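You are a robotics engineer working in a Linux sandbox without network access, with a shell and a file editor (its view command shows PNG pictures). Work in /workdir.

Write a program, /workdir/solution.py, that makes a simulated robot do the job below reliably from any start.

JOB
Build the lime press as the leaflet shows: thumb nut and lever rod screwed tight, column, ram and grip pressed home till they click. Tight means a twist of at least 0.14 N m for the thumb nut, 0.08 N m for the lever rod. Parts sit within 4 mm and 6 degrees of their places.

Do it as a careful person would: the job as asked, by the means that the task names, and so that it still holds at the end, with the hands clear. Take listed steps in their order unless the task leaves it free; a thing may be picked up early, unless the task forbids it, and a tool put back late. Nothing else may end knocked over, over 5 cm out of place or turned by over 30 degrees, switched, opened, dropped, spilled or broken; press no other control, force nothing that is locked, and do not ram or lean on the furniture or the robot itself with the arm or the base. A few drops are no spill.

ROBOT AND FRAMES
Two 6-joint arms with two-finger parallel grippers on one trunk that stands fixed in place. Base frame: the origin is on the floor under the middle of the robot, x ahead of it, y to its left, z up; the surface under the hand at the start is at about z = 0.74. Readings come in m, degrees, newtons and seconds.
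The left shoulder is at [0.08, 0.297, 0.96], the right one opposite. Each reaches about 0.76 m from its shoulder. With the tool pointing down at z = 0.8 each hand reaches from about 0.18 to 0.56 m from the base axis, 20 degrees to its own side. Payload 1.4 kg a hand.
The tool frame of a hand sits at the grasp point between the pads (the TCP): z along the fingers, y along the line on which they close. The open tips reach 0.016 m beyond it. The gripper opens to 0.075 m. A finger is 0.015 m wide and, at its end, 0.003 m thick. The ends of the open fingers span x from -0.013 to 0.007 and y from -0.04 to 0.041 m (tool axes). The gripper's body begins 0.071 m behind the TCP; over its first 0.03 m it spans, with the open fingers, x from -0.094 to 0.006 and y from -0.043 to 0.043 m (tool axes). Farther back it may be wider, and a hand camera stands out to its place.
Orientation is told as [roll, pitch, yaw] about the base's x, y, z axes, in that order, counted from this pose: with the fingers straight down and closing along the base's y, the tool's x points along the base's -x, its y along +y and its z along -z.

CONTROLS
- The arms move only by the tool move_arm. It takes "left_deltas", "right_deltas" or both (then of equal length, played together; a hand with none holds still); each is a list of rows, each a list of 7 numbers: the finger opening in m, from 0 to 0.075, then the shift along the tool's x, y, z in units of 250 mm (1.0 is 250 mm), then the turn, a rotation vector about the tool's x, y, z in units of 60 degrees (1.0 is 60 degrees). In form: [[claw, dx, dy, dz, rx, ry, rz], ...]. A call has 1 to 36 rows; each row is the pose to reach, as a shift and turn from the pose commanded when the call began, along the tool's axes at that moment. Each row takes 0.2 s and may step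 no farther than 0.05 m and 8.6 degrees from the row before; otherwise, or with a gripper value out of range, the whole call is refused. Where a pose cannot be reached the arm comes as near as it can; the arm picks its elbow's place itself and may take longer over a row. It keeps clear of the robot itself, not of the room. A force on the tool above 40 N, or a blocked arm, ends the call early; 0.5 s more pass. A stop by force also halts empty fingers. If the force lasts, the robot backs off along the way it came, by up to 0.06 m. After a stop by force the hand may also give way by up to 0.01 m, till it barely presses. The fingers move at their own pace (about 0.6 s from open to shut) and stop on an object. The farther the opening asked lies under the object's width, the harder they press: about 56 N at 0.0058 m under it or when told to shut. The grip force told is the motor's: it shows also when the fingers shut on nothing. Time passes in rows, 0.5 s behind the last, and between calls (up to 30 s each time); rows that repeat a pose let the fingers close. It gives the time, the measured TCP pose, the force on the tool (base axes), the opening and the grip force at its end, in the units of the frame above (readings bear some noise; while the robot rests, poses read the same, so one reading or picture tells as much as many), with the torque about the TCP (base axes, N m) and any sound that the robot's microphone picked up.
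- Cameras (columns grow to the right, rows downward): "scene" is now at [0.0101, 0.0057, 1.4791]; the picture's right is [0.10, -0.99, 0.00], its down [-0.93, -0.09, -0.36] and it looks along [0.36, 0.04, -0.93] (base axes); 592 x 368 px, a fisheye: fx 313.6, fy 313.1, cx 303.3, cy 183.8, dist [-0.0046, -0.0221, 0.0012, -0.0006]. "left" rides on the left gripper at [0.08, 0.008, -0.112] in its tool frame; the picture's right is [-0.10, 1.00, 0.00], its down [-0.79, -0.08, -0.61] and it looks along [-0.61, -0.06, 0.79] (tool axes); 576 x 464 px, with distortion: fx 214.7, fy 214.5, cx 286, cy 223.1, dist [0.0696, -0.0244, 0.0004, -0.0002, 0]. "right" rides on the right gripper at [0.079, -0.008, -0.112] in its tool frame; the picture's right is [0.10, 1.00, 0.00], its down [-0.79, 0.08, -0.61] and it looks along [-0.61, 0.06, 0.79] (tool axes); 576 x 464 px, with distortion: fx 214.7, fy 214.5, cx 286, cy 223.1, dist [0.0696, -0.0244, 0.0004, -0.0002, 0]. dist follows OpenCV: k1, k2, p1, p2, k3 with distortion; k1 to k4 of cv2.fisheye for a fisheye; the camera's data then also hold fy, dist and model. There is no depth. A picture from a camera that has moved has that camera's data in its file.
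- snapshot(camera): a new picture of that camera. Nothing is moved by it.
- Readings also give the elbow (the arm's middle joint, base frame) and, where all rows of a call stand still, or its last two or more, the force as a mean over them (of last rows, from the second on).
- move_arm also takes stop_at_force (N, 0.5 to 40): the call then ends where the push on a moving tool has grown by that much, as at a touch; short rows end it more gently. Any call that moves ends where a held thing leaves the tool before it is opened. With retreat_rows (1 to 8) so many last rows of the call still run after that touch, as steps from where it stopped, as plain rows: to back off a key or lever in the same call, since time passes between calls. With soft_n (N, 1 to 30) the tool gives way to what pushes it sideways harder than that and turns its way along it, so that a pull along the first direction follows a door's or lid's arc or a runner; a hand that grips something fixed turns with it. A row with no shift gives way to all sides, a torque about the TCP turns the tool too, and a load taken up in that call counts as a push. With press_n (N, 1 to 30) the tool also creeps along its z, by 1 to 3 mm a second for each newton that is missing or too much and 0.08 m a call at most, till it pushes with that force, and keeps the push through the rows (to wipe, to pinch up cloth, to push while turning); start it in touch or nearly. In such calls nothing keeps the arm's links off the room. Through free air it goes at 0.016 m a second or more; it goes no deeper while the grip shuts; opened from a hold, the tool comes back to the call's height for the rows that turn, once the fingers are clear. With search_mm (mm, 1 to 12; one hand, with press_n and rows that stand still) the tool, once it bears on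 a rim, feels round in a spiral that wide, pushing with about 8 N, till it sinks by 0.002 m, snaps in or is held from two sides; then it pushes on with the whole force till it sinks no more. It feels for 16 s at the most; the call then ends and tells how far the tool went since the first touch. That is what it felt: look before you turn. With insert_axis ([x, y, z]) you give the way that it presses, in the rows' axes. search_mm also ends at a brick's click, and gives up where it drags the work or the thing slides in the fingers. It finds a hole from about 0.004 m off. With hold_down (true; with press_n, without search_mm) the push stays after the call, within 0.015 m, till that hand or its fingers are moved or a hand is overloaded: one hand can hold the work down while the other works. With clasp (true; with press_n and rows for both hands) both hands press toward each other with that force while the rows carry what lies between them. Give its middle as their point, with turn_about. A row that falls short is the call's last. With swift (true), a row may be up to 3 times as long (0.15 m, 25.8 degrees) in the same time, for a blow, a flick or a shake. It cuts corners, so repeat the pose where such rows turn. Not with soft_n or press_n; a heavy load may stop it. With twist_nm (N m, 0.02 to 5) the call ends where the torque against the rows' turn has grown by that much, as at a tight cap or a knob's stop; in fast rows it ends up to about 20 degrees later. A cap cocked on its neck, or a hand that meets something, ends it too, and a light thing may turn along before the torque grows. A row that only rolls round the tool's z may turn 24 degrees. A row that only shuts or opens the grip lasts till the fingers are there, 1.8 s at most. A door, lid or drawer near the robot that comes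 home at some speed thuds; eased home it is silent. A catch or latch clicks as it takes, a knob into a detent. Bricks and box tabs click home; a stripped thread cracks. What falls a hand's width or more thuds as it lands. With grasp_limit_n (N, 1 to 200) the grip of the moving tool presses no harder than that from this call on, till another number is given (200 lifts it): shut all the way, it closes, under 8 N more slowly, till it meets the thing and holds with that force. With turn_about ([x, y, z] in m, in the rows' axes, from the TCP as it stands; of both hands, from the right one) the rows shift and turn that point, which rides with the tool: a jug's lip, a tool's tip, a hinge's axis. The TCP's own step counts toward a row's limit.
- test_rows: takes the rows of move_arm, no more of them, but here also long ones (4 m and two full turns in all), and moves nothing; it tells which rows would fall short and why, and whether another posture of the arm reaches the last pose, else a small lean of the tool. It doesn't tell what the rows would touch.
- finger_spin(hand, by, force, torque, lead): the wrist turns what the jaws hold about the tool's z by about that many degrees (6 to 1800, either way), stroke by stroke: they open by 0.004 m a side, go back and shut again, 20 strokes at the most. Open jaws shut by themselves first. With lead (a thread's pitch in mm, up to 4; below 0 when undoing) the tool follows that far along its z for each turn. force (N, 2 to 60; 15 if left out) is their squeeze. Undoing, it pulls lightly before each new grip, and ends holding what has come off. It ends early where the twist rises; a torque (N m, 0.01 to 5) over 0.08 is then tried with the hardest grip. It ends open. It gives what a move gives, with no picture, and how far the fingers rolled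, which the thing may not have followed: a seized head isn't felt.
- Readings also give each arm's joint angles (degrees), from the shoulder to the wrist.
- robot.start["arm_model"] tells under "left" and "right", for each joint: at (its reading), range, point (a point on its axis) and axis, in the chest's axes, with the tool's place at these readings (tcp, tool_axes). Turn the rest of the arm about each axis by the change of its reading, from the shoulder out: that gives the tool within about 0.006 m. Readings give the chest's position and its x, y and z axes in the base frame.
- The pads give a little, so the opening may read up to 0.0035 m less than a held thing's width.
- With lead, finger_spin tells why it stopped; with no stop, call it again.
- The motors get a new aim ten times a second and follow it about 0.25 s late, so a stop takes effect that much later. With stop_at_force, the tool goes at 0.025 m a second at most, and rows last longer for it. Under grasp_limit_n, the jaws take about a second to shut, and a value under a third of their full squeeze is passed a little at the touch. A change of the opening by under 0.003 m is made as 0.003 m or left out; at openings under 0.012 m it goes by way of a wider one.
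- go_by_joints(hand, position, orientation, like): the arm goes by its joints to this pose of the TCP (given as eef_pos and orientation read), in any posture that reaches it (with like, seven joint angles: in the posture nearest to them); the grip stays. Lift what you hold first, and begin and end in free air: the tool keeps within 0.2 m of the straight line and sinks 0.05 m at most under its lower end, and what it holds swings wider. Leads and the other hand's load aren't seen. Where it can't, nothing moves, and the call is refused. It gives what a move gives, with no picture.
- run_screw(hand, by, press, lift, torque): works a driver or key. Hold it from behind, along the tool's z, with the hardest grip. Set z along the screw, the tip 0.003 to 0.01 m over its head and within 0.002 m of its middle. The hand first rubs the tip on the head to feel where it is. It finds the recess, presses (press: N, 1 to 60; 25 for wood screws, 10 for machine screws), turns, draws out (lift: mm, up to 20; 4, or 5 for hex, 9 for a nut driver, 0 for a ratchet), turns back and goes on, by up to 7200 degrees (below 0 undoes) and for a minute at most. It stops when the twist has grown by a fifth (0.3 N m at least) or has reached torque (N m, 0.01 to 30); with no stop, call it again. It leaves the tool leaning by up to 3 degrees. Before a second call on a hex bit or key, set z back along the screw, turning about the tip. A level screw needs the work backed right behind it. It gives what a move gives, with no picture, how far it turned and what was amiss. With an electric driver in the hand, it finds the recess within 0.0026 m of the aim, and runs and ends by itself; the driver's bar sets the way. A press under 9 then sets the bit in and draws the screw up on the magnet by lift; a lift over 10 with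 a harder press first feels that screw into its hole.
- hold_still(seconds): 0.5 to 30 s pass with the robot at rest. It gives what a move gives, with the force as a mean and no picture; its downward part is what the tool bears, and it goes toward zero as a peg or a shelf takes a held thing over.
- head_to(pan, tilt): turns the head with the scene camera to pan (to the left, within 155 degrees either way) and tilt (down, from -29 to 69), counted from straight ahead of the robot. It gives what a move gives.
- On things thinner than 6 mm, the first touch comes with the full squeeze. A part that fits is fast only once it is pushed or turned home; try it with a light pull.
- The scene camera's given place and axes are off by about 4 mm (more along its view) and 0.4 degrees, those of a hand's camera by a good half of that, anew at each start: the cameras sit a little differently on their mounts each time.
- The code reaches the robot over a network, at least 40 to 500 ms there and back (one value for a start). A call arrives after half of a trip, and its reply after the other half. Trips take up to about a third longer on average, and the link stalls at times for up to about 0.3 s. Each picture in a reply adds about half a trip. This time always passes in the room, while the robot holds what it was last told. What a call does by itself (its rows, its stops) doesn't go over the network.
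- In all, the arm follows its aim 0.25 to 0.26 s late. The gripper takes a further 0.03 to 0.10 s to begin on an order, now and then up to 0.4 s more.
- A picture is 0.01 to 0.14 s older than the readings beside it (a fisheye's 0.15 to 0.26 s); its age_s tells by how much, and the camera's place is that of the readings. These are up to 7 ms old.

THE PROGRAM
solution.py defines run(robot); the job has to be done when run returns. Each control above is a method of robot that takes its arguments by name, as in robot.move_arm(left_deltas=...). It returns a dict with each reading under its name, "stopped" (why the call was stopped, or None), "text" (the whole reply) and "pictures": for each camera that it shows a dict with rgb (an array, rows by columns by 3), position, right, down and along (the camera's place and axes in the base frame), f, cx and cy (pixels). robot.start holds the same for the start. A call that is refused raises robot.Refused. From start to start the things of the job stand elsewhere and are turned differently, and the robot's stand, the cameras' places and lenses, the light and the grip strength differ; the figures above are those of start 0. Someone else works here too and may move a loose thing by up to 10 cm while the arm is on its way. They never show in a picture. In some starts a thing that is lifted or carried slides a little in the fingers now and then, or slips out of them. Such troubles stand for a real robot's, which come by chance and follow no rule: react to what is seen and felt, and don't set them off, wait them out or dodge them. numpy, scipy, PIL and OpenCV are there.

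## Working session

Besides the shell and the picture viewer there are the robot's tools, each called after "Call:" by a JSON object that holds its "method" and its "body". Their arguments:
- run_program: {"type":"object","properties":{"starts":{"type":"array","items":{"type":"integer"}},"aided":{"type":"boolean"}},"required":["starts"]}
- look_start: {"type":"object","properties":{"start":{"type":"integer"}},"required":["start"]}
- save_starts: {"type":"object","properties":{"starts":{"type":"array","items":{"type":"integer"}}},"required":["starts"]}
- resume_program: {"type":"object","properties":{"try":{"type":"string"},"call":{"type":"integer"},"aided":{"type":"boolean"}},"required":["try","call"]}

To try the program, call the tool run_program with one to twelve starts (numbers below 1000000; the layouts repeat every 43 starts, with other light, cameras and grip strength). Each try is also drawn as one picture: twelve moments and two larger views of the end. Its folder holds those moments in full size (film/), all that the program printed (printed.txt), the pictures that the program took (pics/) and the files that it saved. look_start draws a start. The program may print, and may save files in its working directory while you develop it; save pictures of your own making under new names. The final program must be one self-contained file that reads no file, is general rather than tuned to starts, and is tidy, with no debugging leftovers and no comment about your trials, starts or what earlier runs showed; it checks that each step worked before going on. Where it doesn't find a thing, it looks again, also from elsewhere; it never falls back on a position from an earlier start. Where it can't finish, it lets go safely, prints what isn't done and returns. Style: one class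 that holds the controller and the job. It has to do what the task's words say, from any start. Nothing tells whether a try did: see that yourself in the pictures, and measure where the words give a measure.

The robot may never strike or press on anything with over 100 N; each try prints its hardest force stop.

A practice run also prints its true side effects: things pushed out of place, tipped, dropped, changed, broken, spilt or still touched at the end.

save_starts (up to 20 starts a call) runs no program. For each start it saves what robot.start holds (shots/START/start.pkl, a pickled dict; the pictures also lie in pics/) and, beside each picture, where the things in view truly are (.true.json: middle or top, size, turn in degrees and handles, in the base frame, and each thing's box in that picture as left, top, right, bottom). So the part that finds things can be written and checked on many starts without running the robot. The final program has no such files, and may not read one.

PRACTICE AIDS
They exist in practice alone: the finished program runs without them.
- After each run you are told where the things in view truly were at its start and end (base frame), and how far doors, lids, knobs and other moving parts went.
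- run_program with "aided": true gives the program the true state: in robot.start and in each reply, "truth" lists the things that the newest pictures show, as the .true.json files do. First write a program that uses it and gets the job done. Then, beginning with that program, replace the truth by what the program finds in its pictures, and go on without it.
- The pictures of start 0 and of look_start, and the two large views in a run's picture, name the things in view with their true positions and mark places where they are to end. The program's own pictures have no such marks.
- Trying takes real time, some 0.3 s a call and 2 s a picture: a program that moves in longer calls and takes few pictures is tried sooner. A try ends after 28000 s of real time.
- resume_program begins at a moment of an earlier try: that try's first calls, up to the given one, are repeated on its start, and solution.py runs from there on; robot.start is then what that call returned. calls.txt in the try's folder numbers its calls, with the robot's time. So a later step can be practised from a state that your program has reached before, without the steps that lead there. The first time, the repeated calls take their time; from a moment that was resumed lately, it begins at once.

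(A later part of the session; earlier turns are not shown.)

```bash
cd /workdir; cat src/d_job.py
```

```text
# ------------------------------------------------------------------ the job

MATERIAL = {"base": "green", "holder": "brown", "ring arm": "green", "gear head": "green", "sleeve": "black",
            "grip": "black",
            **dict.fromkeys(("column", "cup", "funnel", "strainer", "dome", "nut", "ram", "rod"), "steel")}
# The share of its edges by which a thing is known where it is expected, and told from all the others.
RECOGNISED = {"steel": 0.27, "brown": 0.33, "green": 0.38, "black": 0.48}
SURE = {"steel": 0.36, "brown": 0.38, "green": 0.43, "black": 0.48}
LOOSE = ("holder", "ring arm", "gear head", "sleeve", "grip", "cup", "strainer", "dome", "nut")


def part(mate, seat, clear, entry, symmetry, grasps, squeeze=40, weight=0.9, catch=0, thread=0, tight=0):
    """mate: what it goes into or onto. seat: its place on the base. clear, entry: how far above that place it is
    free, and meets its mate. symmetry: the ways in which it fits (0: round). grasps: (x, y, z, least z of
    the fingers, width, depth on the pads). All in mm; squeeze and weight in N."""
    return Record(mate=mate, seat=pose(np.array(seat) * MM), clear=clear * MM, entry=entry * MM, symmetry=symmetry,
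                  grasps=np.array(grasps) * MM, squeeze=squeeze, weight=weight, catch=catch * MM,
                  thread=thread * MM, tight=tight)


PARTS = {
    "column": part("base", (50, 0, 20), 28, 28, 4, [(0, 0, z, 0, 18, 2) for z in (150, 135, 120)], 40, 1.8, catch=5),
    "cup": part("base", (-25, 0, 20), 6.2, 6.2, 0, [(0, 0, 40, 0, 51, 4)], 25),
    "ring arm": part("column", (50, 0, 100), 118, 104, 1, [(0, 0, 23, 0, 32, 13), (-32, 0, 5, 2.5, 22, 12)]),
    "funnel": part("ring arm", (-25, 0, 81), 28, 11, 0, [(0, 0, 34, 31.5, 57, 9)], 25),
    "strainer": part("funnel", (-25, 0, 115.3), 5.7, 5.7, 0, [(0, 0, 11, 8, 57, 9)], 25),
    "dome": part("strainer", (-25, 0, 118.8), 22, 7, 0, [(0, 0, 34, 29.5, 19, 9)]),
    "sleeve": part("column", (50, 0, 134), 84, 70, 4, [(0, 0, 25, 0, 26, 7)]),
    "gear head": part("column", (50, 0, 172), 46, 32, 1, [(0, 0, 20, 0, 31.4, 6), (-41, -10, 19, 11, 54, 7)]),
    "nut": part("column", (50, 0, 204.3), 14, 14, 0, [(0, 0, 8, 4, 26.5, 8)], thread=7.5, tight=0.14),
    "ram": part("gear head", (-25, 0, 146), 58, 58, 0, [(0, 0, 78, 70, 18, 7)], catch=5),
    "rod": part("gear head", (10, -26, 184.3), 18, 18, 0, [(0, 0, 46, 0, 16, 5)], thread=2.5, tight=0.08),
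    "grip": part("rod", (10, -26, 240.3), 42, 42, 0, [(0, 0, 30, 0, 23.3, depth) for depth in (9, 12.5)], catch=8),
}
LIFT = 0.055
LEAD = 1.25 * MM / (2 * np.pi)
PITCHES = (-30, -15, 0, 15, 25, 35, 45, 55, 65, 78, 90, 105, 120)
SOCKETS = {"column": 0.04, "funnel": 0.012, "ram": 0.026, "rod": 0.022}
IN_HOLDER = {"column": pose((-0.072, 0, 0.014)), "funnel": pose((-0.006, 0, 0.024)), "ram": pose((0.048, 0, 0.014)),
             "rod": pose((0.088, 0, 0.014))}
TRUNK = shape([box(120, 88, 760, 900, 40, y) for y in range(-352, 353, 176)] + [cone(60, 60, 890, 1560, -30)]
              + [cone(55, 55, 890, 990, 80, y) for y in (-297, 297)])
OPEN = 0.075
FRICTION = np.array([0.3, 0.85, 0.85, 0.6, 0.45, 0.45]) * DEG
PLAY = np.array([0.14, 0, 0, 0, 0.05, 0.03]) * DEG
GIVE = np.array([0.15, 0.1, 0.1, 0.8, 0.6, 0.3]) * DEG
# An arm's calibration: twist of the shoulder, joint offsets, flex per torque of three joints, twist of the tool.
USUAL = np.r_[np.zeros(4), -0.8 * DEG, np.zeros(7), np.array([0.05, 0.04, 0.15]) * DEG, np.zeros(6)]
DOUBT = np.r_[np.array([11, 7, 5]) * MM, np.array([0.3, 0.5, 0.6, 0.6, 0.6, 0.9, 2.8, 2.5, 2.5]) * DEG,
              np.array([0.015, 0.02, 0.12]) * DEG, np.full(3, 1.2 * MM), np.full(3, 0.3 * DEG)]
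JITTER = spread(0.5, 0.13)
IDLE_TWIST = 0.055
TOUCH = 4.0
NEIGHBOURS = shape([box(300, 200, 0, 90, 50, 680), box(150, 200, 0, 300, 300, 750)])
SLID = spread(np.array([3.5, 0.6, 3.5]), np.array([1, 6, 1]))
IN_HAND = spread(np.array([1.2, 0.6, 1.2]), np.array([0.5, 1.2, 0.5]))


class Trouble(Exception):
    """A step did not work out."""


class PressBuilder:
    def __init__(self, robot):
        self.robot = robot
        self.reply = robot.start
        self.random = np.random.default_rng(0)
        self.arms = {side: self.make_arm(side) for side in HANDS}
        self.things = {}
        self.lost = set()
        self.bench = None
        self.clutter = []
        self.racked = dict(IN_HOLDER)
        self.built = {}
        self.mishaps = []
        self.unscrewed = {name: spec.thread for name, spec in PARTS.items()}
        self.snapped = False

    # -------------------------------------------------------------- knowing where the arms are

    def make_arm(self, side):
        start = self.robot.start
        joints = np.array(start["arm_model"][side]["point"]) + start["chest position"]
        arm = Record(side=side, shoulder=pose((*joints[0, :2], joints[1, 2])), calibration=USUAL.copy(),
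                     cov=np.diag(DOUBT ** 2), sightings=[], friction=FRICTION.copy(), bias=np.zeros(6),
                     heading=np.zeros(6), opening=OPEN, held=None, fingers=np.eye(4), trim=np.eye(4),
                     watching=False, anchored=False)
        arm.q = arm.aim = self.read_joints(arm)
        arm.mount = inv(self.read_tool(side)) @ make_view(start["pictures"][side]).pose
        return arm

    def read_tool(self, side):
        turn = Rotation.from_euler("xyz", self.reply[side + "_orientation"], degrees=True)
        return pose(self.reply[side + "_eef_pos"], turn.as_matrix() @ np.diag([-1.0, 1.0, -1.0]))

    def read_joints(self, arm):
        return posture(inv(arm.shoulder) @ self.read_tool(arm.side))

    def width(self, arm):
        return self.reply[arm.side + "_gripper_width"]

    def links(self, arm, q, calibration):
        bent = q + calibration[6:12] + weight_torque(q) * np.r_[0, calibration[12:15], 0, 0]
        return arm.shoulder @ twist(calibration[:6]) @ chain(bent)

    def tool(self, arm, q=None, calibration=None):
        """Where the tool truly is at these joint angles."""
        c = arm.calibration if calibration is None else calibration
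        return self.links(arm, arm.q if q is None else q, c)[..., 6, :, :] @ twist(c[15:]) @ arm.trim

    def solve(self, arm, tools):
        """The joint angles at which the tool truly has these poses."""
        c = arm.calibration
        q = posture(inv(arm.shoulder @ twist(c[:6])) @ tools @ inv(twist(c[15:]) @ arm.trim)) - c[6:12]
        return q - weight_torque(q) * np.r_[0, c[12:15], 0, 0]

    def camera(self, arm):
        """The hand camera's true pose in the tool frame."""
        return inv(arm.fingers) @ arm.mount

    def sensitivity(self, arm, q, frame):
        """Twists of the tool, in frame, for each number of the calibration."""
        back = np.linalg.inv(self.tool(arm, q)) @ frame
        change = np.array([inv(frame) @ self.tool(arm, q, arm.calibration + 1e-6 * unit) @ back
                           for unit in np.eye(len(USUAL))])
        return np.moveaxis(change[..., [0, 1, 2, 2, 0, 1], [3, 3, 3, 1, 2, 0]], 0, -1) / 1e-6

    def doubt(self, arm, frame, touching=False):
        """Covariance of the tool's pose as a twist of frame; a touch bends the arm unseen by the motors."""
        slope = self.sensitivity(arm, arm.q, frame)
        cov = slope @ arm.cov @ slope.T + carried(JITTER, inv(frame) @ self.tool(arm))
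        if touching:
            give = adjoint(inv(frame) @ pose(self.tool(arm)[:3, 3])) @ jacobian(arm.q) * GIVE
            cov = cov + give @ give.T
        return cov

    def recalibrate(self, arm):
        """Fits the arm's calibration to all the tool poses that its camera has measured."""
        for _ in range(4):
            info, pull = np.diag(DOUBT ** -2), (USUAL - arm.calibration) / DOUBT ** 2
            for q, tool, weight in arm.sightings:
                error = -untwist(inv(tool) @ self.tool(arm, q))
                slope = self.sensitivity(arm, q, tool)
                weight = weight / (1 + error @ weight @ error / 30) if len(arm.sightings) > 4 else weight
                info, pull = info + slope.T @ weight @ slope, pull + slope.T @ weight @ error
            arm.cov = np.linalg.inv(info)
            arm.calibration = arm.calibration + arm.cov @ pull

    # -------------------------------------------------------------- moving

    def other(self, arm):
        return self.arms["right" if arm.side == "left" else "left"]

    def take_reply(self, reply):
        self.reply = reply
        self.snapped |= "snap" in reply["text"]
        for arm in self.arms.values():
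            read = self.read_joints(arm)
            arm.q = np.clip(arm.q, read - PLAY, read + PLAY)

    def anchor(self, arm):
        """Commands the pose that the arm has, so that the rows start from a known one."""
        side, arm.aim, arm.heading, arm.anchored = arm.side, self.read_joints(arm), np.zeros(6), False
        with contextlib.suppress(self.robot.Refused):
            self.take_reply(self.robot.go_by_joints(hand=side, position=self.reply[side + "_eef_pos"],
                                                    orientation=self.reply[side + "_orientation"],
                                                    like=self.reply[side + "_joint angles"]))
            arm.anchored = True

    def send(self, arm, aims, **options):
        """Commands these joint angles in turn."""
        steps, last = [], arm.aim
        for aim in aims:
            change = untwist(inv(chain(last)[6]) @ chain(aim)[6])
            count = 1 + int(max(norm(change[:3]) / 0.04, norm(change[3:]) / (7 * DEG)))
            steps += list(np.linspace(last, aim, count + 1)[1:])
            last = aim
        for first in range(0, len(steps), 36):
            batch = np.array(steps[first:first + 36])
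            rows = [[float(arm.opening), *(untwist(T) / np.repeat([0.25, 60 * DEG], 3)).tolist()]
                    for T in inv(chain(arm.aim)[6]) @ chain(batch)[:, 6]]
            self.take_reply(self.robot.move_arm(**{arm.side + "_deltas": rows}, **options))
            arm.aim = batch[-1]
            text = self.reply["text"]
            why = self.reply["stopped"] or "leant" in text and "it touched something"
            if why or "out of reach" in text:
                self.anchor(arm)
                if why or any(float(short) > 0.006 for short in re.findall(r"short by ([\d.]+) m", text)):
                    raise Trouble(f"the {arm.side} arm fell short: {why or 'a pose was out of reach'}")

    def push(self, arm, force, q):
        """What to add to the joints' aims for a downward force through the held part's middle."""
        lever = chain(q)[6, :3, :3] @ apply(arm.held.pose, SHAPES[arm.held.name].middle)
        return jacobian(q).T @ np.r_[-force * UP, np.cross(lever, -force * UP)] / STIFFNESS

    def holding(self, arm, q):
        """The aim that would keep the arm and its load in this posture if the joints had no friction."""
        laden = arm.held and not arm.opening
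        return q + arm.bias - (self.push(arm, PARTS[arm.held.name].weight, q) if laden else 0)

    def strain(self, arm):
        """The force with which the tool bears on something, from how far the joints trail their aims."""
        lag, slack, root = arm.aim - self.holding(arm, arm.q), arm.friction + PLAY, np.sqrt(STIFFNESS)
        return norm(np.linalg.pinv((jacobian(arm.q)[:3] / root).T) @ ((lag - np.clip(lag, -slack, slack)) * root))

    def drive(self, arm, path, push=0, learn=False, **options):
        """Follows a path of joint angles, leading each joint by its friction; push is added to the aims."""
        aims, last = [], arm.q
        for q in path:
            moving = np.abs(q - last) > 0.04 * DEG
            arm.heading = np.where(moving, np.sign(q - last), arm.heading)
            last = np.where(moving, q, last)
            aims.append(self.holding(arm, q) + arm.heading * (arm.friction + PLAY))
        aims, before = list(np.array(aims) + push), arm.q
        if len(path) > 3:
            arm.q = path[-1] - 3 * PLAY * arm.heading
        self.send(arm, aims + aims[-1:], **options)
        if learn and self.strain(arm) < TOUCH:
            moved = np.abs(arm.q - (path[-4] if len(path) > 3 else before)) > 0.3 * DEG
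            short = np.clip(path[-1] - arm.q, -DEG, DEG) * moved
            arm.bias += 0.4 * short
            arm.friction = np.clip(arm.friction + 0.15 * short * arm.heading, 0.3 * FRICTION, 2.5 * FRICTION)

    def straight(self, arm, start, goal, step=0.01):
        """Joint angles along a straight move of the tool."""
        shift, turn = goal[:3, 3] - start[:3, 3], untwist(inv(start) @ goal)[3:]
        count = 1 + int(max(norm(shift) / step, norm(turn) / (step * 5)))
        path = self.solve(arm, np.array([shifted(start, shift * k) @ twist(np.r_[0, 0, 0, turn * k])
                                         for k in np.arange(1, count + 1) / count]))
        if leeway(path).min() < -1 * DEG:
            raise Trouble(f"the {arm.side} arm cannot reach that far")
        return path

    def slide(self, arm, goal, step=0.01, **options):
        self.drive(arm, self.straight(arm, self.tool(arm), goal, step), **options)

    def settle(self, arm, goal, point=None, within=0.5 * MM):
        """Trims the tool's pose till a point that rides with it is on the arc that the shoulder dips along."""
        point = goal[:3, 3] if point is None else point
        rider = inv(goal) @ pose(point)
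        for _ in range(9):
            if self.strain(arm) > TOUCH:
                return
            error = -untwist(pose(-point) @ self.tool(arm) @ rider)
            slope = adjoint(pose(self.tool(arm)[:3, 3] - point)) @ jacobian(arm.q)
            weights = np.diag(1 / np.array([within, within, 1.6 * MM, 0.7 * DEG, 0.7 * DEG, 0.8 * DEG]))
            weights[:2, 2] = -slope[:2, 1] / slope[2, 1] / within
            error, slope = weights @ error, weights @ slope
            if max(norm(error[:2]), np.abs(error[2:]).max()) < 1:
                break
            reluctance = np.diag([12.0, 6, 12, 1, 1, 2]) / DEG ** 2
            change = np.linalg.solve(slope.T @ slope + reluctance, slope.T @ error)
            wanted = np.abs(change) > np.array([0.12, 0.12, 0.12, 0.03, 0.03, 0.15]) * DEG
            change[wanted] = np.linalg.solve((slope.T @ slope + reluctance)[np.ix_(wanted, wanted)],
                                             (slope.T @ error)[wanted])
            heading = np.where(wanted, np.sign(change), arm.heading)
            aim = arm.aim + wanted * change + (heading - arm.heading) * (0.7 * arm.friction + PLAY)
            arm.heading = heading
            self.send(arm, [aim])
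        extra = arm.aim - self.holding(arm, arm.q) - arm.heading * (arm.friction + PLAY)
        arm.bias += np.clip(0.5 * extra, -DEG / 3, DEG / 3)

    def dipped(self, q, depth):
        """The posture in which the shoulder alone has lowered the tool by depth."""
        return q - np.eye(6)[1] * depth / jacobian(q)[2, 1]

    def set_fingers(self, arm, opening, **options):
        """Opens the fingers, or shuts them till they press."""
        arm.opening = opening
        for _ in range(3):
            self.send(arm, [arm.aim] * 2, **options)
            if abs(self.width(arm) - opening) < 3 * MM or not opening and self.reply[arm.side + "_gripper_force"] > 15:
                break

    # -------------------------------------------------------------- keeping clear

    def bodies(self, names=None):
        return [(SHAPES[name], T) for name, T in self.things.items() if names is None or name in names]

    def balls(self, arm, q, opening, load=None, calibration=None):
        """Centres (by posture) and radii of balls that cover the arm, its hand and a (shape, pose) load."""
        hand = hand_balls(round(opening, 3))
        if load:
            hand = np.vstack([hand, np.c_[apply(load[1], load[0].skin), np.zeros(len(load[0].skin))]])
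        calibration = arm.calibration if calibration is None else calibration
        tools = self.tool(arm, q, calibration)
        links = np.einsum("nkij,kj->nki", self.links(arm, q, calibration)[:, LINK_BALLS[:, 0].astype(int), :3],
                          np.c_[LINK_BALLS[:, 1:4] * MM, np.ones(len(LINK_BALLS))])
        centres = hand[:, :3] @ tools[:, :3, :3].transpose(0, 2, 1) + tools[:, None, :3, 3]
        return np.concatenate([centres, links], 1), np.r_[hand[:, 3], LINK_BALLS[:, 4] * MM]

    def load(self, arm):
        return arm.held and (SHAPES[arm.held.name], arm.held.pose)

    def clearance(self, arm, q, opening=None, load=None, without=(), table=True, alone=False):
        """Least distance, up to 5 cm, from everything else in each of these postures.

        The robot guards its trunk by its motors' angles, for open fingers and with a margin; that counts too.
        """
        centres, radii = self.balls(arm, q, OPEN, calibration=0 * USUAL)
        gaps = [least_gap(centres, radii + 5 * MM, [(TRUNK, np.eye(4))])]
        centres, radii = self.balls(arm, q, self.width(arm) if opening is None else opening, load)
        trunk = TRUNK, arm.shoulder @ twist(arm.calibration[:6]) @ inv(arm.shoulder)
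        gaps.append(least_gap(centres, radii, [*self.bodies(set(self.things) - set(without)), *self.clutter, trunk]))
        if table:
            gaps.append((centres[..., 2] - TABLE - radii).min(1))
        if not alone:
            partner = self.other(arm)
            others, sizes = self.balls(partner, partner.q[None], self.width(partner), self.load(partner))
            for big in (sizes > 0.03, sizes <= 0.03):
                apart = cKDTree(others[0][big]).query(centres, distance_upper_bound=0.16)[0]
                gaps.append((apart - sizes[big].max() - radii - 0.01).min(1))
        return np.min(gaps, 0)

    def joint_line(self, start, goal):
        """Postures from start to goal, close enough for one row each."""
        tools = chain(np.linspace(start, goal, 9))[:, 6]
        length = max(norm(np.diff(tools[:, :3, 3], axis=0)).sum() / 0.028, np.abs(goal - start).max() / (5 * DEG))
        return np.linspace(start, goal, 2 + int(length))[1:]

    def route(self, arm, goal):
        """A clear path of joint angles to the goal: the direct one, or the shortest detour found."""
        start, load = arm.q, self.load(arm)
        ends = np.array([start, goal])
        tight, tips = 0.8 * self.clearance(arm, ends, load=load) - 2 * MM, chain(ends)[:, 6, :3, 3]

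        def slack(postures, margin):
            """Clearance beyond the margin, which is less near a tight start or goal."""
            away = norm(chain(postures)[:, 6, None, :3, 3] - tips)
            return self.clearance(arm, postures, load=load) - np.minimum(margin, (tight + 0.2 * away).min(1))

        def through(stops, margin):
            path = np.vstack([self.joint_line(a, b) for a, b in zip((start, *stops), (*stops, goal))])
            clear = leeway(path).min() > min(0, leeway(start)) - DEG and all(
                slack(path[k::4], margin).min() > 0 for k in range(min(4, len(path))))
            return path if clear else None

        path = through((), 0.032)
        for margin, scatter in itertools.product((0.032, 0.018), (0.03, 0.05, 0.08, 0.12, 0.16, 0.22)):
            if path is not None:
                break
            share = np.tile([[0.0], [1.0]], (100, 1)) + self.random.normal(0, 0.3, (200, 1))
            tools = self.tool(arm, start + np.clip(share, 0, 1) * (goal - start))
            tools[:, :3, 3] += scatter * (self.random.normal(0, 0.7, (200, 3)) + (-0.2, 0, 0.7))
            tools = np.array([T @ twist(np.r_[0, 0, 0, self.random.normal(0, 2 * scatter, 3)]) for T in tools])
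            stops = self.solve(arm, tools)
            good = leeway(stops) > 0
            good[good] = slack(stops[good], margin) > 0.004
            detours = [(stop,) for stop in stops[good]]
            detours += list(zip(stops[0::2][good[0::2]], stops[1::2][good[1::2]]))
            detours.sort(key=lambda way: norm(np.diff([start, *way, goal], axis=0) * [2, 2, 2, 1, 1, 0.5]).sum())
            path = next((found for way in detours[:60] if (found := through(way, margin)) is not None), None)
        if path is None:
            raise Trouble(f"no clear way for the {arm.side} arm")
        gaps = self.clearance(arm, np.vstack([start, path]), load=load)
        rows = np.ceil(0.044 / np.maximum(np.minimum(gaps[1:], gaps[:-1]), 0.015)).astype(int)
        return np.vstack([np.linspace(a, b, count + 1)[1:] for a, b, count in zip([start, *path], path, rows)])

    def travel(self, arm, goal):
        """Goes round all obstacles to a tool pose."""
        arm.trim, arm.watching = np.eye(4), False
        q = self.solve(arm, goal)
        if leeway(q) < -DEG:
            raise Trouble(f"the {arm.side} arm cannot reach that far")
        path = self.route(arm, q)
        last = path[-2] if len(path) > 1 else arm.q
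        self.drive(arm, np.vstack([path[:-1], last + (q - last) * np.array([[0.55], [0.85], [1]])]), learn=True)
        if not arm.anchored:
            self.anchor(arm)

    def park(self, arm):
        """Draws the arm back to its own side, out of the way and of the head camera's view."""
        side = 1 if arm.side == "left" else -1
        goal = tool_pose((0.2, side * 0.56, 1.04), side * 55 * DEG, 35 * DEG)
        if norm(self.tool(arm)[:3, 3] - goal[:3, 3]) > 0.03:
            self.travel(arm, goal)

    # -------------------------------------------------------------- looking

    def look(self, arm):
        """A picture from a hand's camera, with the camera's true pose and the hands blocked out."""
        view = make_view(self.robot.snapshot(camera=arm.side)["pictures"][arm.side])
        read = posture(inv(arm.shoulder) @ view.pose @ inv(arm.mount))
        arm.q = np.clip(arm.q, read - PLAY, read + PLAY)
        view.arm, view.pose = arm, self.tool(arm) @ self.camera(arm)
        for each in self.arms.values():
            block_out_hand(view, self.tool(each), self.width(each))
        return view

    def find_fingers(self, arm, picture):
        """Measures how the fingers sit before the hand's camera."""
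        view = make_view(picture)
        view.pose = arm.mount
        seen = fit(view, [(finger_outline(self.width(arm)), np.eye(4))], np.eye(4),
                   spread(np.array([2, 2, 3.2]), 0.2))
        if seen.share > 0.5:
            arm.fingers = twist(seen.step)
        return seen.share > 0.5

    def places(self):
        """Where everything is, held things too."""
        return {**self.things, **{arm.held.name: self.tool(arm) @ arm.held.pose
                                  for arm in self.arms.values() if arm.held}}

    def fit_things(self, view, names, frame, cov, places=None):
        places = places or self.places()
        return fit(view, [(SHAPES[name], places[name]) for name in names], frame, cov,
                   [(SHAPES[name], T) for name, T in places.items() if name not in names and name in SHAPES])

    def measure(self, views, frame, doubts, touching=None):
        """Corrects the poses of parts, and of the hands that look, against the rest of the press.

        doubts holds a covariance for each part, as a twist of frame. The result holds the corrected places,
        the doubts that are left, the fits of each part in all views, and which parts were recognised.
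        """
        cameras = [view.arm for view in views]
        keys = [arm.side for arm in cameras] + list(doubts)
        riders = {**dict.fromkeys(self.racked, "holder"), **{arm.held.name: arm.side for arm in cameras if arm.held}}
        moves = {key: np.kron([other in (key, riders.get(key)) for other in keys], np.eye(6)) for key in keys}
        cov = block_diag(*(self.doubt(arm, frame, arm is touching) for arm in cameras), *doubts.values())
        places = {**self.places(), **{arm.side: self.tool(arm) for arm in cameras}}
        fits, found = {name: [] for name in ("base", *doubts)}, set()
        for view, name in itertools.product(views, fits):
            mix = moves.get(name, 0) - moves[view.arm.side]
            view.pose = places[view.arm.side] @ self.camera(view.arm)
            prior = mix @ cov @ mix.T + range_doubt(view, SHAPES[name], places[name], frame)
            names = [each for each in self.group(name) if each == name or each not in doubts]
            seen = self.fit_things(view, names, frame, prior, places)
            fits[name].append(seen)
            if seen.share > 0.27 and seen.count >= 25:
                found.add(name)
                gain = cov @ mix.T @ np.linalg.inv(prior)
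                cov = cov - gain @ (prior - np.linalg.inv(seen.info + np.linalg.inv(prior))) @ gain.T
                places.update({key: nudged(places[key], frame, moves[key] @ gain @ seen.step) for key in keys})
        left = {key: cov[6 * k:6 * k + 6, 6 * k:6 * k + 6] for k, key in enumerate(keys)}
        return Record(places={key: places[key] for key in keys}, doubts=left, fits=fits, found=found)

    def believe(self, places):
        """Takes over the measured poses of hands and parts."""
        for side, arm in self.arms.items():
            if side in places:
                arm.trim = twist(untwist(arm.trim @ inv(self.tool(arm)) @ places[side]))
            if arm.held and arm.held.name in places:
                arm.held.pose = inv(self.tool(arm)) @ places[arm.held.name]
        for name, T in places.items():
            if name in self.things:
                self.note(name, T)

    def viewpoints(self, arm, point, distances, pitches, rolls=(0,)):
        """Reachable postures in which the hand's camera has a free view of a point."""
        tools = []
        for azimuth, pitch, roll, far in itertools.product(range(-120, 121, 15), pitches, rolls, distances):
            turn = tool_pose((0, 0, 0), azimuth * DEG, pitch * DEG) @ upright(0, 0, 0, roll * DEG)
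            tools.append(shifted(turn, point - apply(turn, arm.mount[:3, 3] + far * np.array([-0.26, 0, 0.966]))))
        q = self.solve(arm, np.array(tools))
        q = q[leeway(q) > 6 * DEG]
        return q[self.clearance(arm, q, OPEN) > 0.035] if len(q) else q

    def calibrate(self, arm):
        """Looks at the base from where the arm's errors are least known; gives the pictures."""
        base, taken = self.things["base"], []
        choices = self.viewpoints(arm, apply(base, (0, 0, 0.02)), (0.24, 0.33), (0, 15, 30, 45), (-60, 0, 60))
        while len(arm.sightings) < 7:
            if not len(choices) or len(taken) > 14:
                raise Trouble(f"the {arm.side} hand's camera does not find the base")
            slopes = self.sensitivity(arm, choices, base) / np.sqrt(np.diag(JITTER))[:, None]
            unknown = np.einsum("nij,jk,nik->n", slopes, arm.cov, slopes)
            best = np.argmax(unknown) if arm.sightings else np.argmin(norm(choices - choices.mean(0)))
            q, choices = choices[best], np.delete(choices, best, 0)
            try:
                self.travel(arm, self.tool(arm, q))
            except Trouble:
                continue
            view, cov = self.look(arm), self.doubt(arm, base)
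            taken.append((view, arm.q))
            seen = self.fit_things(view, ["base"], base, cov)
            if seen.share > 0.35 and seen.count > 150:
                held_back = np.linalg.solve(seen.info + 0.02 * np.linalg.inv(cov), np.linalg.solve(cov, seen.step))
                tool = base @ inv(twist(seen.step + held_back)) @ inv(base) @ self.tool(arm)
                noise = carried(np.linalg.inv(seen.info), inv(tool) @ base) + JITTER
                arm.sightings.append((arm.q, tool, np.linalg.inv(noise)))
                self.recalibrate(arm)
        for view, q in taken:
            view.pose = self.tool(arm, q) @ self.camera(arm)
        return [view for view, _ in taken]
```

```bash
cd /workdir; cat src/e_find.py
```

```text
    # -------------------------------------------------------------- finding things

    def overview(self, pan=0):
        """A picture of the table from the head, with the arms blocked out."""
        if abs(self.reply["head pan, tilt"] - np.array([pan, 58])).max() > 1:
            self.take_reply(self.robot.head_to(pan=pan, tilt=58))
            self.take_reply(self.robot.hold_still(seconds=0.5))
        view = make_view(self.robot.snapshot(camera="scene")["pictures"]["scene"])
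        for arm in self.arms.values():
            block_out_hand(view, self.tool(arm), self.width(arm))
        return view

    def guesses(self, view, name, toppled=False):
        """The poses in which a thing best explains the patches that nothing else does."""
        base, form, material = self.bench, SHAPES[name], MATERIAL[name]
        known = self.bodies(set(self.things) - set(self.group(name)) - self.lost)
        shown = open_table(view, base, [*known, (TRUNK, np.eye(4))])
        if shown.mean() < 0.03:
            return []
        symmetry = PARTS[name].symmetry if name in PARTS else 1
        rests = resting_poses(form, symmetry)
        rests = rests if toppled else rests[1:2] if name == "grip" else rests[:1]
        found = []
        for patch, rest in itertools.product(patches(materials(view, base)[material] & shown), rests):
            span = 360 if abs(rest[2, 2]) < 0.99 else 360 // symmetry if symmetry else 1
            laid = [(*overlay(view, patch, shown, form, upright(0, 0, 0, yaw * DEG) @ rest,
                              0.005 if material == "steel" else np.inf), yaw) for yaw in range(0, span, 10)]
            for _ in range(3):
                overlap, T, yaw = max(laid, key=lambda guess: guess[0], default=(0, None, 0))
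                if overlap > 0.25 and (name != "holder" or T[:3, 0] @ (T - base)[:3, 3] > 0):
                    found.append(Record(overlap=overlap, pose=T))
                laid = [guess for guess in laid if abs(wrap(guess[2] - yaw, span)) > 25]
        return sorted(found, key=lambda guess: -guess.overlap)[:12]

    def resting_doubt(self, name, T, mm):
        """Covariance for a thing that can only shift and turn on what it rests on."""
        spins = name not in PARTS or PARTS[name].symmetry or abs(T[2, 2]) < 0.99
        return spread(np.array([mm, mm, 0.1]), np.array([0.01, 0.01, 1.5 * mm if spins else 0.01]))

    def confirm(self, name, T, views):
        """Refines a pose in the hand pictures that show it best; gives it with the share of its edges found."""
        form, others = SHAPES[name], self.bodies(set(self.things) - set(self.group(name)))
        rays = [view.pose[:3, 3] - apply(T, form.middle) for view in views]
        worth = [len(visible_edges(view, [(form, T)], others)) * abs(ray[2]) ** 0.5 / norm(ray) ** 1.5
                 for view, ray in zip(views, rays)]
        cov, shares = self.resting_doubt(name, T, 6), []
        for k in np.argsort(worth)[::-1][:4]:
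            frame, prior = pose(apply(T, form.middle)), cov + spread(1.3, 0.1)
            bodies = [(SHAPES[each], T @ at) for each, at in self.group(name).items()]
            seen = fit(views[k], bodies, frame, prior, others)
            if seen.count:
                gain = cov @ np.linalg.inv(prior)
                T = nudged(T, frame, gain @ seen.step)
                cov = cov - gain @ (prior - np.linalg.inv(seen.info + np.linalg.inv(prior))) @ gain.T
                shares.append(seen.share)
        return Record(pose=T, share=sum(shares) / max(len(shares), min(2, len(views))))

    def best_guess(self, name, guesses, views):
        """The guess that the hand pictures bear out best, with a score; its pose is None if none is good."""
        best = Record(score=0.5, pose=None, sure=False)
        for guess in guesses if views else ():
            seen = self.confirm(name, guess.pose, views)
            seen.score, seen.sure = seen.share + 0.3 * guess.overlap, seen.share > SURE[MATERIAL[name]]
            if seen.score > best.score and seen.share > 0.28:
                best = seen
        return best

    def group(self, name):
        """The things that move along with this one, and their places on it."""
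        return {name: np.eye(4), **{"holder": self.racked, "base": self.built}.get(name, {})}

    def carrier(self, name):
        return "holder" if name in self.racked else name

    def lose(self, name, why):
        """Notes that a thing has to be searched for; gives the trouble to raise."""
        self.lost.add(self.carrier(name))
        return Trouble(why)

    def note(self, name, T):
        """Records where a thing is, if that is known."""
        if T is not None:
            self.things.update({each: T @ at for each, at in self.group(name).items()})

    def survey(self):
        """Finds the base, calibrates both arms on it and finds all the parts."""
        for arm in self.arms.values():
            self.find_fingers(arm, self.robot.start["pictures"][arm.side])
            self.anchor(arm)
            self.slide(arm, tool_pose((*self.tool(arm)[:2, 3], 1.05), 0, 30 * DEG), 0.03)
        for arm in self.arms.values():
            self.park(arm)
        for pan in (0, 15, -15):
            view = self.overview(pan)
            base = find_base(view)
            if base is not None:
                break
        else:
            raise Trouble("the base is nowhere to be seen")
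        self.bench = self.things["base"] = base
        self.note("leaflet", find_leaflet(view, base))
        for guess in self.guesses(view, "holder")[:1]:
            self.note("holder", guess.pose)
        self.clutter, pictures = [(NEIGHBOURS, base), (shape([box(400, 450, 0, 40, 140, 40)]), base)], []
        for arm in self.arms.values():
            pictures += self.calibrate(arm)
            self.park(arm)
        view = self.overview(pan)
        for name in LOOSE:
            best = self.best_guess(name, self.guesses(view, name), pictures)
            self.note(name, best.pose)
            if not best.sure:
                self.persist(self.search, name)
        self.clutter.pop()

    def peek(self, point):
        """Pictures of a point from each free hand that gets there."""
        views = []
        for arm in (arm for arm in self.arms.values() if not arm.held):
            choices = self.viewpoints(arm, point, (0.24, 0.3, 0.38), (-15, 0, 15, 30, 45, 60))
            eyes = (self.tool(arm, choices) @ arm.mount)[:, :3, 3] - point if len(choices) else np.zeros((0, 3))
            for k in np.argsort(-eyes[:, 2] / norm(eyes) ** 2)[:3]:
                try:
                    arm.opening = OPEN
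                    self.travel(arm, self.tool(arm, choices[k]))
                except Trouble:
                    continue
                views.append(self.look(arm))
                self.park(arm)
                break
        return views

    def haunts(self, name):
        """Where a lost thing may be apart from the bare table: at its last place, in the holder or on the press."""
        places = [self.things[name]] if name in self.things else []
        if name in IN_HOLDER:
            places.append(self.things["holder"] @ IN_HOLDER[name])
        if name in PARTS and len(self.built) == list(PARTS).index(name):
            places.append(self.dropped_in(name))
        return [Record(overlap=0.5, pose=T) for T in places]

    def search(self, name):
        """Looks for a thing from the head, then from near by at each likely spot, and at last all over the table."""
        for arm in self.arms.values():
            self.park(arm)
        best, middle = self.best_guess(name, [], []), SHAPES[name].middle
        for pan in (0, 12, -12):
            guesses, spots = self.guesses(self.overview(pan), name, name in PARTS), []
            guesses = sorted(guesses + self.haunts(name), key=lambda guess: -guess.overlap)
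            sweep = apply(self.bench, [(x, 0.3 * np.sign(pan), 0) for x in (0.12, -0.1)])
            for spot in [*(apply(guess.pose, middle) for guess in guesses), *sweep]:
                if best.sure or len(spots) > 5 or any(norm(spot - other) < 0.08 for other in spots):
                    continue
                spots.append(spot)
                views = self.peek(spot)
                near = guesses + [guess for view in views for guess in self.guesses(view, name, name in PARTS)]
                near = [guess for guess in near if norm(apply(guess.pose, middle) - spot) < 0.18]
                best = max(best, self.best_guess(name, near, views), key=lambda guess: guess.score)
            if best.pose is not None:
                break
        else:
            self.lost |= {each for each in LOOSE if MATERIAL[each] == MATERIAL[name]} - set(self.built)
            raise Trouble(f"the {name} is nowhere to be seen")
        self.note(name, best.pose)
        self.lost.discard(name)
        if name in IN_HOLDER and norm((self.things["holder"] @ IN_HOLDER[name] - best.pose)[:3, 3]) < 0.012:
            self.racked[name] = IN_HOLDER[name]

    def sight_part(self, arm, name):
        """Measures a resting part, and the hand against it, from close by."""
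        view, loose = self.look(arm), self.carrier(name)
        T, tries = self.things[loose], []
        frame = pose(apply(T, SHAPES[loose].middle))
        doubts = {loose: self.resting_doubt(loose, T, 4) + spread(np.array([0, 0, 1.5]), 0.3)}
        doubts.setdefault(name, carried(spread(np.array([1, 1, 0.3]), 0.3), inv(frame) @ self.things[name]))
        for turn in (0, 30, -30) if name == "sleeve" else (0, 180) if tilt_of(T) > 1 else (0,):
            self.note(loose, nudged(T, frame, np.r_[np.zeros(5), turn * DEG]))
            tries.append(self.measure([view], frame, doubts))
        self.note(loose, T)
        seen = max(tries, key=lambda seen: seen.fits[loose][0].share)
        if seen.fits[loose][0].share < RECOGNISED[MATERIAL[loose]]:
            raise self.lose(name, f"the {loose} is not where it was")
        self.believe(seen.places)
```

```bash
cd /workdir; sed -n 1,300p src/e_job.py
```

```text
    # -------------------------------------------------------------- choosing how to hold a part

    def holds(self, name):
        """The ways to hold a part, each with the tool's pose in the part's frame."""
        spec, found = PARTS[name], []
        pitches = PITCHES + (-60, -75, -90, -105, -120) * int(tilt_of(self.things[name]) > 1)
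        for (k, (x, y, z, floor, width, depth)), pitch, azimuth in itertools.product(
                enumerate(spec.grasps), pitches, range(0, 360, 90 if spec.symmetry else 15)):
            tool = tool_pose((x, y, z), azimuth * DEG, pitch * DEG) @ pose((MM, 0, -depth))
            tool[2, 3] += max(0, floor - apply(tool, finger_slices(0)[0, 0])[:, 2].min())
            hand = hand_balls(round(width + 0.002, 3))
            if (distance(SHAPES[name].solids, apply(tool, hand[:, :3])) - hand[:, 3]).min() > -0.5 * MM:
                found.append(Record(tool=tool, width=width, opening=min(OPEN, width + 0.02), pitch=pitch,
                                    kind=(k, pitch, azimuth if spec.symmetry == 1 else 0)))
        return found

    def rate(self, arm, name, holds, place, lift):
        """How well each hold can reach a part at this place from above; minus infinity if it cannot."""
        tools = np.array([[shifted(place @ hold.tool, k * lift * UP) for k in (0, 0.3, 0.6, 1)] for hold in holds])
        q = self.solve(arm, tools)
        room = leeway(q).min(1)
        scores = np.full(len(holds), -np.inf)
        for opening in {hold.opening for hold in holds}:
            good = (room > 3 * DEG) & np.array([hold.opening == opening for hold in holds])
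            if good.any():
                gap = self.clearance(arm, q[good].reshape(-1, 6), opening, without=[name], table=False, alone=True)
                gap = gap.reshape(-1, 4).min(1)
                centres, radii = self.balls(arm, q[good, 0], OPEN)
                over = centres[..., 2] - TABLE - np.where(radii > 7.5 * MM, 8 * MM, MM) - radii
                worth = np.minimum(room[good] / (25 * DEG), 1) + np.minimum(gap / 0.02, 1)
                scores[good] = np.where((gap > 3 * MM) & (over.min(1) > 0), worth, -np.inf)
        lean = np.arctan2(-tools[:, 0, 2, 0], -tools[:, 0, 2, 2]) / DEG
        for side, tool in self.mishaps:
            alike = np.einsum("nij,ij->n", tools[:, 0, :3, :3], tool[:3, :3]) > 1 + 2 * np.cos(25 * DEG)
            scores -= 0.5 * (side == arm.side) * alike * (norm(tools[:, 0, :3, 3] - tool[:3, 3]) < 0.1)
        return scores - np.abs(lean - 25) / 90 - 2 * np.abs(tools[:, 0, 2, 1])

    def seat(self, name):
        """Where a part belongs, given where its mate has come to sit."""
        spec = PARTS[name]
        if spec.mate not in self.built:
            return self.things["base"] @ spec.seat
        return self.things[spec.mate] @ inv(PARTS[spec.mate].seat) @ spec.seat

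    def dropped_in(self, name):
        """Where a part comes to rest if it is let go in its mate."""
        return self.seat(name) @ pose((PARTS[name].catch * (not self.snapped) + max(0, self.unscrewed[name])) * UP)

    def ratings(self, name, holds, place, lift=LIFT):
        return [self.rate(arm, name, holds, place, lift) for arm in self.arms.values()]

    def pair(self, holds, takes, gives):
        """The best arm and holds for a move, from the ratings at both its ends."""
        best = Record(score=-np.inf)
        for arm, first, second in zip(self.arms.values(), takes, gives):
            for kind in {hold.kind for hold, score in zip(holds, first) if np.isfinite(score)}:
                same = [k for k, hold in enumerate(holds) if hold.kind == kind]
                take, give = same[np.argmax(first[same])], same[np.argmax(second[same])]
                score = first[take] + second[give] + min(first[take], second[give])
                if score > best.score:
                    best = Record(score=score, arm=arm, take=holds[take], give=holds[give])
        return best

    def free_spots(self, name):
        """Places on the table with room around them, the best first."""
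        base = self.things["base"]
        spots = bench_grid(self.bench, 0.03)[2:-2, 2:-2].reshape(-1, 3) + 0.005 * UP
        spots = spots[(spots[:, 0] > 0.27) & (spots[:, 0] < 0.52)]
        bodies = self.bodies(set(self.things) - {name}) + self.clutter
        room = np.min([distance(form.solids, apply(inv(T), spots)) for form, T in bodies], 0)
        worth = np.minimum(room, 0.14) - 0.15 * norm(spots[:, :2] - (0.36, np.clip(base[1, 3], -0.05, 0.05)))
        chosen = []
        for k in np.argsort(-worth):
            if room[k] > norm(SHAPES[name].size[:2]) / 2 + 0.015 and all(norm(spots[k] - s) > 0.08 for s in chosen):
                chosen.append(spots[k])
        return chosen[:8]

    def lift(self, name):
        """How far a part has to rise to be well clear of what it stands in."""
        return 0.045 + SOCKETS[name] if name in self.racked else LIFT

    def foreseen(self, name, holds, place, lift=LIFT):
        """The ratings of holds as they will be at a part's turn, with the parts before it built in."""
        things = self.things
        before = itertools.takewhile(lambda other: other != name, PARTS)
        self.things = {**things, **{other: self.seat(other) for other in before if other not in self.built}}
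        ratings = self.ratings(name, holds, place, lift)
        self.things = things
        return ratings

    def plan(self, name, early=False):
        """How to move a part next: to its seat, or else to a place on the table from where that can be done.

        early plans for a part whose turn has not come, and gives None if it can stay where it is till then.
        """
        holds, source, spec = self.holds(name), self.things[name], PARTS[name]
        takes = self.foreseen(name, holds, source, self.lift(name))
        gives = self.foreseen(name, holds, self.seat(name), spec.clear + 0.025)
        best = self.pair(holds, takes, gives)
        best.stop = None
        if early and np.max(takes) > 1:
            return None
        if early:
            takes = self.ratings(name, holds, source)
        if best.score < 2.6 and name not in self.racked:
            lying = tilt_of(source) > 0.3
            rests = (source, np.eye(4)) if lying and name not in (*IN_HOLDER, "grip") else (source,)
            turns = range(0, 360 if lying else 360 // spec.symmetry if spec.symmetry else 1, 30)
            for spot, rest, turn in itertools.product(self.free_spots(name), rests, turns):
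                stop = upright(*spot[:2], 0, turn * DEG) @ shifted(rest, -apply(rest, SHAPES[name].middle) * (1, 1, 0))
                stop[2, 3] += TABLE - apply(stop, SHAPES[name].skin)[:, 2].min()
                first = self.pair(holds, takes, self.ratings(name, holds, stop))
                if first.score - 0.5 > best.score:
                    then = self.pair(holds, self.foreseen(name, holds, stop), gives)
                    first.score, first.stop = min(first.score + 1, then.score) - 1.5, stop
                    best = max(best, first, key=lambda way: way.score)
        return None if early and best.stop is None else best

    # -------------------------------------------------------------- taking a part

    def grasp(self, arm, name, hold):
        """Comes down on a part from above and shuts the fingers on it."""
        goal = self.things[name] @ hold.tool
        self.slide(arm, shifted(goal, (LIFT - 0.01) * UP))
        self.slide(arm, shifted(goal, MM * UP), learn=True)
        self.settle(arm, goal, within=0.8 * MM)
        if self.strain(arm) > TOUCH and norm((self.tool(arm) - goal)[:3, 3]) > 3.5 * MM:
            raise self.lose(name, f"the fingers do not get round the {name}")
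        self.set_fingers(arm, 0.0, grasp_limit_n=PARTS[name].squeeze)
        if abs(self.width(arm) - hold.width + MM) > 4.5 * MM:
            raise self.lose(name, f"the fingers missed the {name}")
        source = self.things.pop(name)
        taken = twist(untwist(inv(self.tool(arm)) @ goal) * [1, 0, 1, 0, 1, 0]) @ inv(hold.tool)
        arm.held = Record(name=name, pose=taken, taken=taken, cov=IN_HAND, width=self.width(arm), source=source,
                          posture=arm.q, lift=self.lift(name), racked=self.racked.pop(name, None), troubles=0)
        deep = PARTS[name].entry - 4 * MM
        arm.held.entered = self.is_over_seat(arm) and self.height(arm) < deep > 8 * MM

    def take(self, name, plan):
        """Picks a part up as planned; does not if a close look shows it elsewhere, or if it slides in the fingers."""
        arm, expected = plan.arm, self.things[name] @ plan.take.tool
        self.park(self.other(arm))
        arm.opening = plan.take.opening
        self.travel(arm, shifted(expected, LIFT * UP))
        self.sight_part(arm, name)
        change = untwist(inv(expected) @ self.things[name] @ plan.take.tool)
        if norm(change[:3]) > 12 * MM or norm(change[3:]) > 7 * DEG:
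            return False
        self.grasp(arm, name, plan.take)
        held = arm.held
        if held.entered:
            return True
        self.raise_load(arm, held.source[2, 3] + held.lift)
        if held.racked is None and norm((held.pose - held.taken)[:3, 3]) > 0.012:
            self.put_back(arm)
            return False
        held.pose, held.taken = (T @ plan.take.tool @ inv(plan.give.tool) for T in (held.pose, held.taken))
        return True

    def raise_load(self, arm, level):
        """Lifts the held part straight up till a look shows it at this level."""
        for _ in range(3):
            rise = level - (self.tool(arm) @ arm.held.pose)[2, 3]
            if rise < 0.01:
                break
            self.slide(arm, shifted(self.tool(arm), rise * UP), learn=True)
            seen = self.check_hold(arm, [self.look(arm)], {})
            if seen.slid:
                arm.held.pose, arm.held.cov = seen.pose, 0.3 * SLID
        arm.held.width = self.width(arm)

    def check_hold(self, arm, views, doubts, touching=False):
        """Measures the held part as it was and as if it had slid in the fingers; gives the likeliest result."""
        held, tool = arm.held, self.tool(arm)
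        name, before, trust = held.name, held.pose, 0.1 / len(views)
        sinking = tool[:3, :3].T @ -UP * (1, 0, 1)
        guesses = [(before, held.cov + 0.15 * IN_HAND, trust), (held.taken, IN_HAND, 0.6 * trust)]
        guesses += [(shifted(before, depth * sinking), SLID, 0) for depth in np.arange(0, 0.05, 0.008)
                    if is_pinched(SHAPES[name], shifted(before, (depth - 4 * MM) * sinking), self.width(arm))]
        results = []
        for held.pose, cov, bonus in guesses:
            seen = self.measure(views, tool, {name: cov, **doubts}, arm if touching else None)
            seen.pose, seen.slid = inv(seen.places[arm.side]) @ seen.places[name], not bonus
            results.append(seen)
            seen.worth = np.mean([(this.share + this.across) / 2 * min(1, 1.3 * this.count / max(first.count, 1))
                                  for this, first in zip(seen.fits[name], results[0].fits[name])])
            possible = bonus or seen.worth > 0.35 and is_pinched(SHAPES[name], seen.pose, self.width(arm))
            seen.rank = seen.worth + bonus if possible else 0
        held.pose = before
        return max(results, key=lambda seen: seen.rank)

    def release(self, arm, place, lift=LIFT):
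        """Lets go of the held part, which is at this place, and rises."""
        held, tool = arm.held, self.tool(arm)
        self.things[held.name], arm.held = place, None
        self.set_fingers(arm, min(OPEN, held.width + 0.018))
        self.slide(arm, shifted(tool, lift * UP))

    def put_down(self, arm, goal, place, lift=LIFT):
        """Lowers the tool toward a pose till the held part stands at its place, and lets go."""
        self.travel(arm, shifted(goal, lift * UP))
        self.slide(arm, shifted(goal, (lift - 0.02) * UP), learn=True)
        self.settle(arm, shifted(goal, (lift - 0.02) * UP), within=MM)
        for height in np.arange(lift - 0.025, -0.008, -0.005):
            self.slide(arm, shifted(goal, height * UP), 0.003)
            if self.strain(arm) > 0.75 * TOUCH:
                break
        self.release(arm, place)

    def put_back(self, arm):
        """Sets the held part down where it was taken."""
        held, arm.trim = arm.held, np.eye(4)
        self.put_down(arm, self.tool(arm, held.posture), held.source, held.lift)
        if held.racked is not None:
            self.racked[held.name] = held.racked

    def fetch(self, name, early=False):
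        """Takes a part in a hold that also reaches its seat, setting it down and taking it anew if need be."""
        for _ in range(6):
            if self.carrier(name) in self.lost:
                self.search(self.carrier(name))
            plan = self.plan(name, early)
            if plan is None:
                return None
            if not np.isfinite(plan.score):
                raise self.lose(name, f"neither hand can bring the {name} to its place")
            if self.take(name, plan):
                if plan.stop is None:
                    return plan.arm
                self.put_down(plan.arm, plan.stop @ inv(plan.arm.held.pose), plan.stop)
        raise Trouble(f"the {name} cannot be brought into a good hold")

    # -------------------------------------------------------------- fitting a part

    def watch(self, watcher, point):
        """Brings the free hand's camera to a new place from where it sees a point across the other's view."""
        arm = self.other(watcher)
        choices = self.viewpoints(watcher, point, (0.2, 0.25, 0.31), (35, 50, 65))
        if not len(choices):
            return
        eyes = (self.tool(watcher, choices) @ watcher.mount)[:, :3, 3] - point
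        own = (self.tool(arm) @ arm.mount)[:3, 3] - point
        worth = np.abs(eyes[:, 0] * own[1] - eyes[:, 1] * own[0]) / norm(eyes) ** 1.5 / norm(own[:2])
        stack = point + np.linspace(0, 0.03, 4)[:, None] * UP
        for k, eye in enumerate(eyes + point):
            covered = [hidden(form.solids, apply(inv(T), stack), apply(inv(T), eye), 4 * MM)
                       for form, T in self.bodies() if distance(form.solids, apply(inv(T), point)) > 0.012]
            worth[k] *= (1 - 0.7 * np.any(covered, 0).mean()) * min(1, norm(choices[k] - watcher.q) / (20 * DEG))
        watcher.opening = OPEN
        for k in np.argsort(-worth)[:3]:
            try:
                self.travel(watcher, self.tool(watcher, choices[k]))
                watcher.watching = True
                return
            except Trouble:
                continue

    def pictures(self, arm):
        """Pictures from this hand, and from the other if it watches."""
        return [self.look(camera) for camera in [arm] + [self.other(arm)] * self.other(arm).watching]

    def sight_load(self, arm, touching=False):
        """Measures the held part and its mate; tells whether the pictures bear the result out."""
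        held, mate, doubts = arm.held, PARTS[arm.held.name].mate, {}
        if mate not in ("base", "column"):
            play = spread(np.array([0.4, 0.4, 0.2]), np.array([0.3, 0.3, 0.5 if PARTS[mate].symmetry else 0.01]))
            doubts[mate] = carried(play, inv(self.tool(arm)) @ self.things[mate])
        seen = self.check_hold(arm, self.pictures(arm), doubts, touching)
        if "base" not in seen.found and sum(each.count for each in seen.fits["base"]) > 200:
            raise self.lose("base", "the base is not where it was")
        self.believe(seen.places)
        held.cov = seen.doubts[held.name]
        return seen.worth > 0.33

    def height(self, arm):
        """How far the held part is above its seat."""
        return (self.tool(arm) @ arm.held.pose)[2, 3] - self.seat(arm.held.name)[2, 3]

    def is_over_seat(self, arm):
        return norm((self.tool(arm) @ arm.held.pose - self.seat(arm.held.name))[:2, 3]) < 0.015

    def over_seat(self, arm, height):
        """The tool's pose with the held part this high above its seat."""
        return self.seat(arm.held.name) @ pose(height * UP) @ inv(arm.held.pose)

    def press(self, arm, force, rows=3):
        """Pushes down with this force, without moving aside."""
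        push = self.push(arm, force, arm.q)
        arm.heading = np.clip(push / arm.friction, -1, 1) * [0, 1, 1, 0, 0, 0]
        goal = self.holding(arm, arm.q) + push + arm.heading * arm.friction
        self.send(arm, [*np.linspace(arm.aim, goal, rows + 1)[1:], goal])

    def probe(self, arm, aside):
        """Sets the held part down at its mate's mouth."""
        entry = PARTS[arm.held.name].entry
        entering = self.solve(arm, shifted(self.over_seat(arm, entry), aside))
        hover = self.tool(arm, self.dipped(entering, -3.5 * MM))
        self.slide(arm, hover, 0.004)
        self.settle(arm, hover, (hover @ arm.held.pose)[:3, 3], 0.5 * MM)
```

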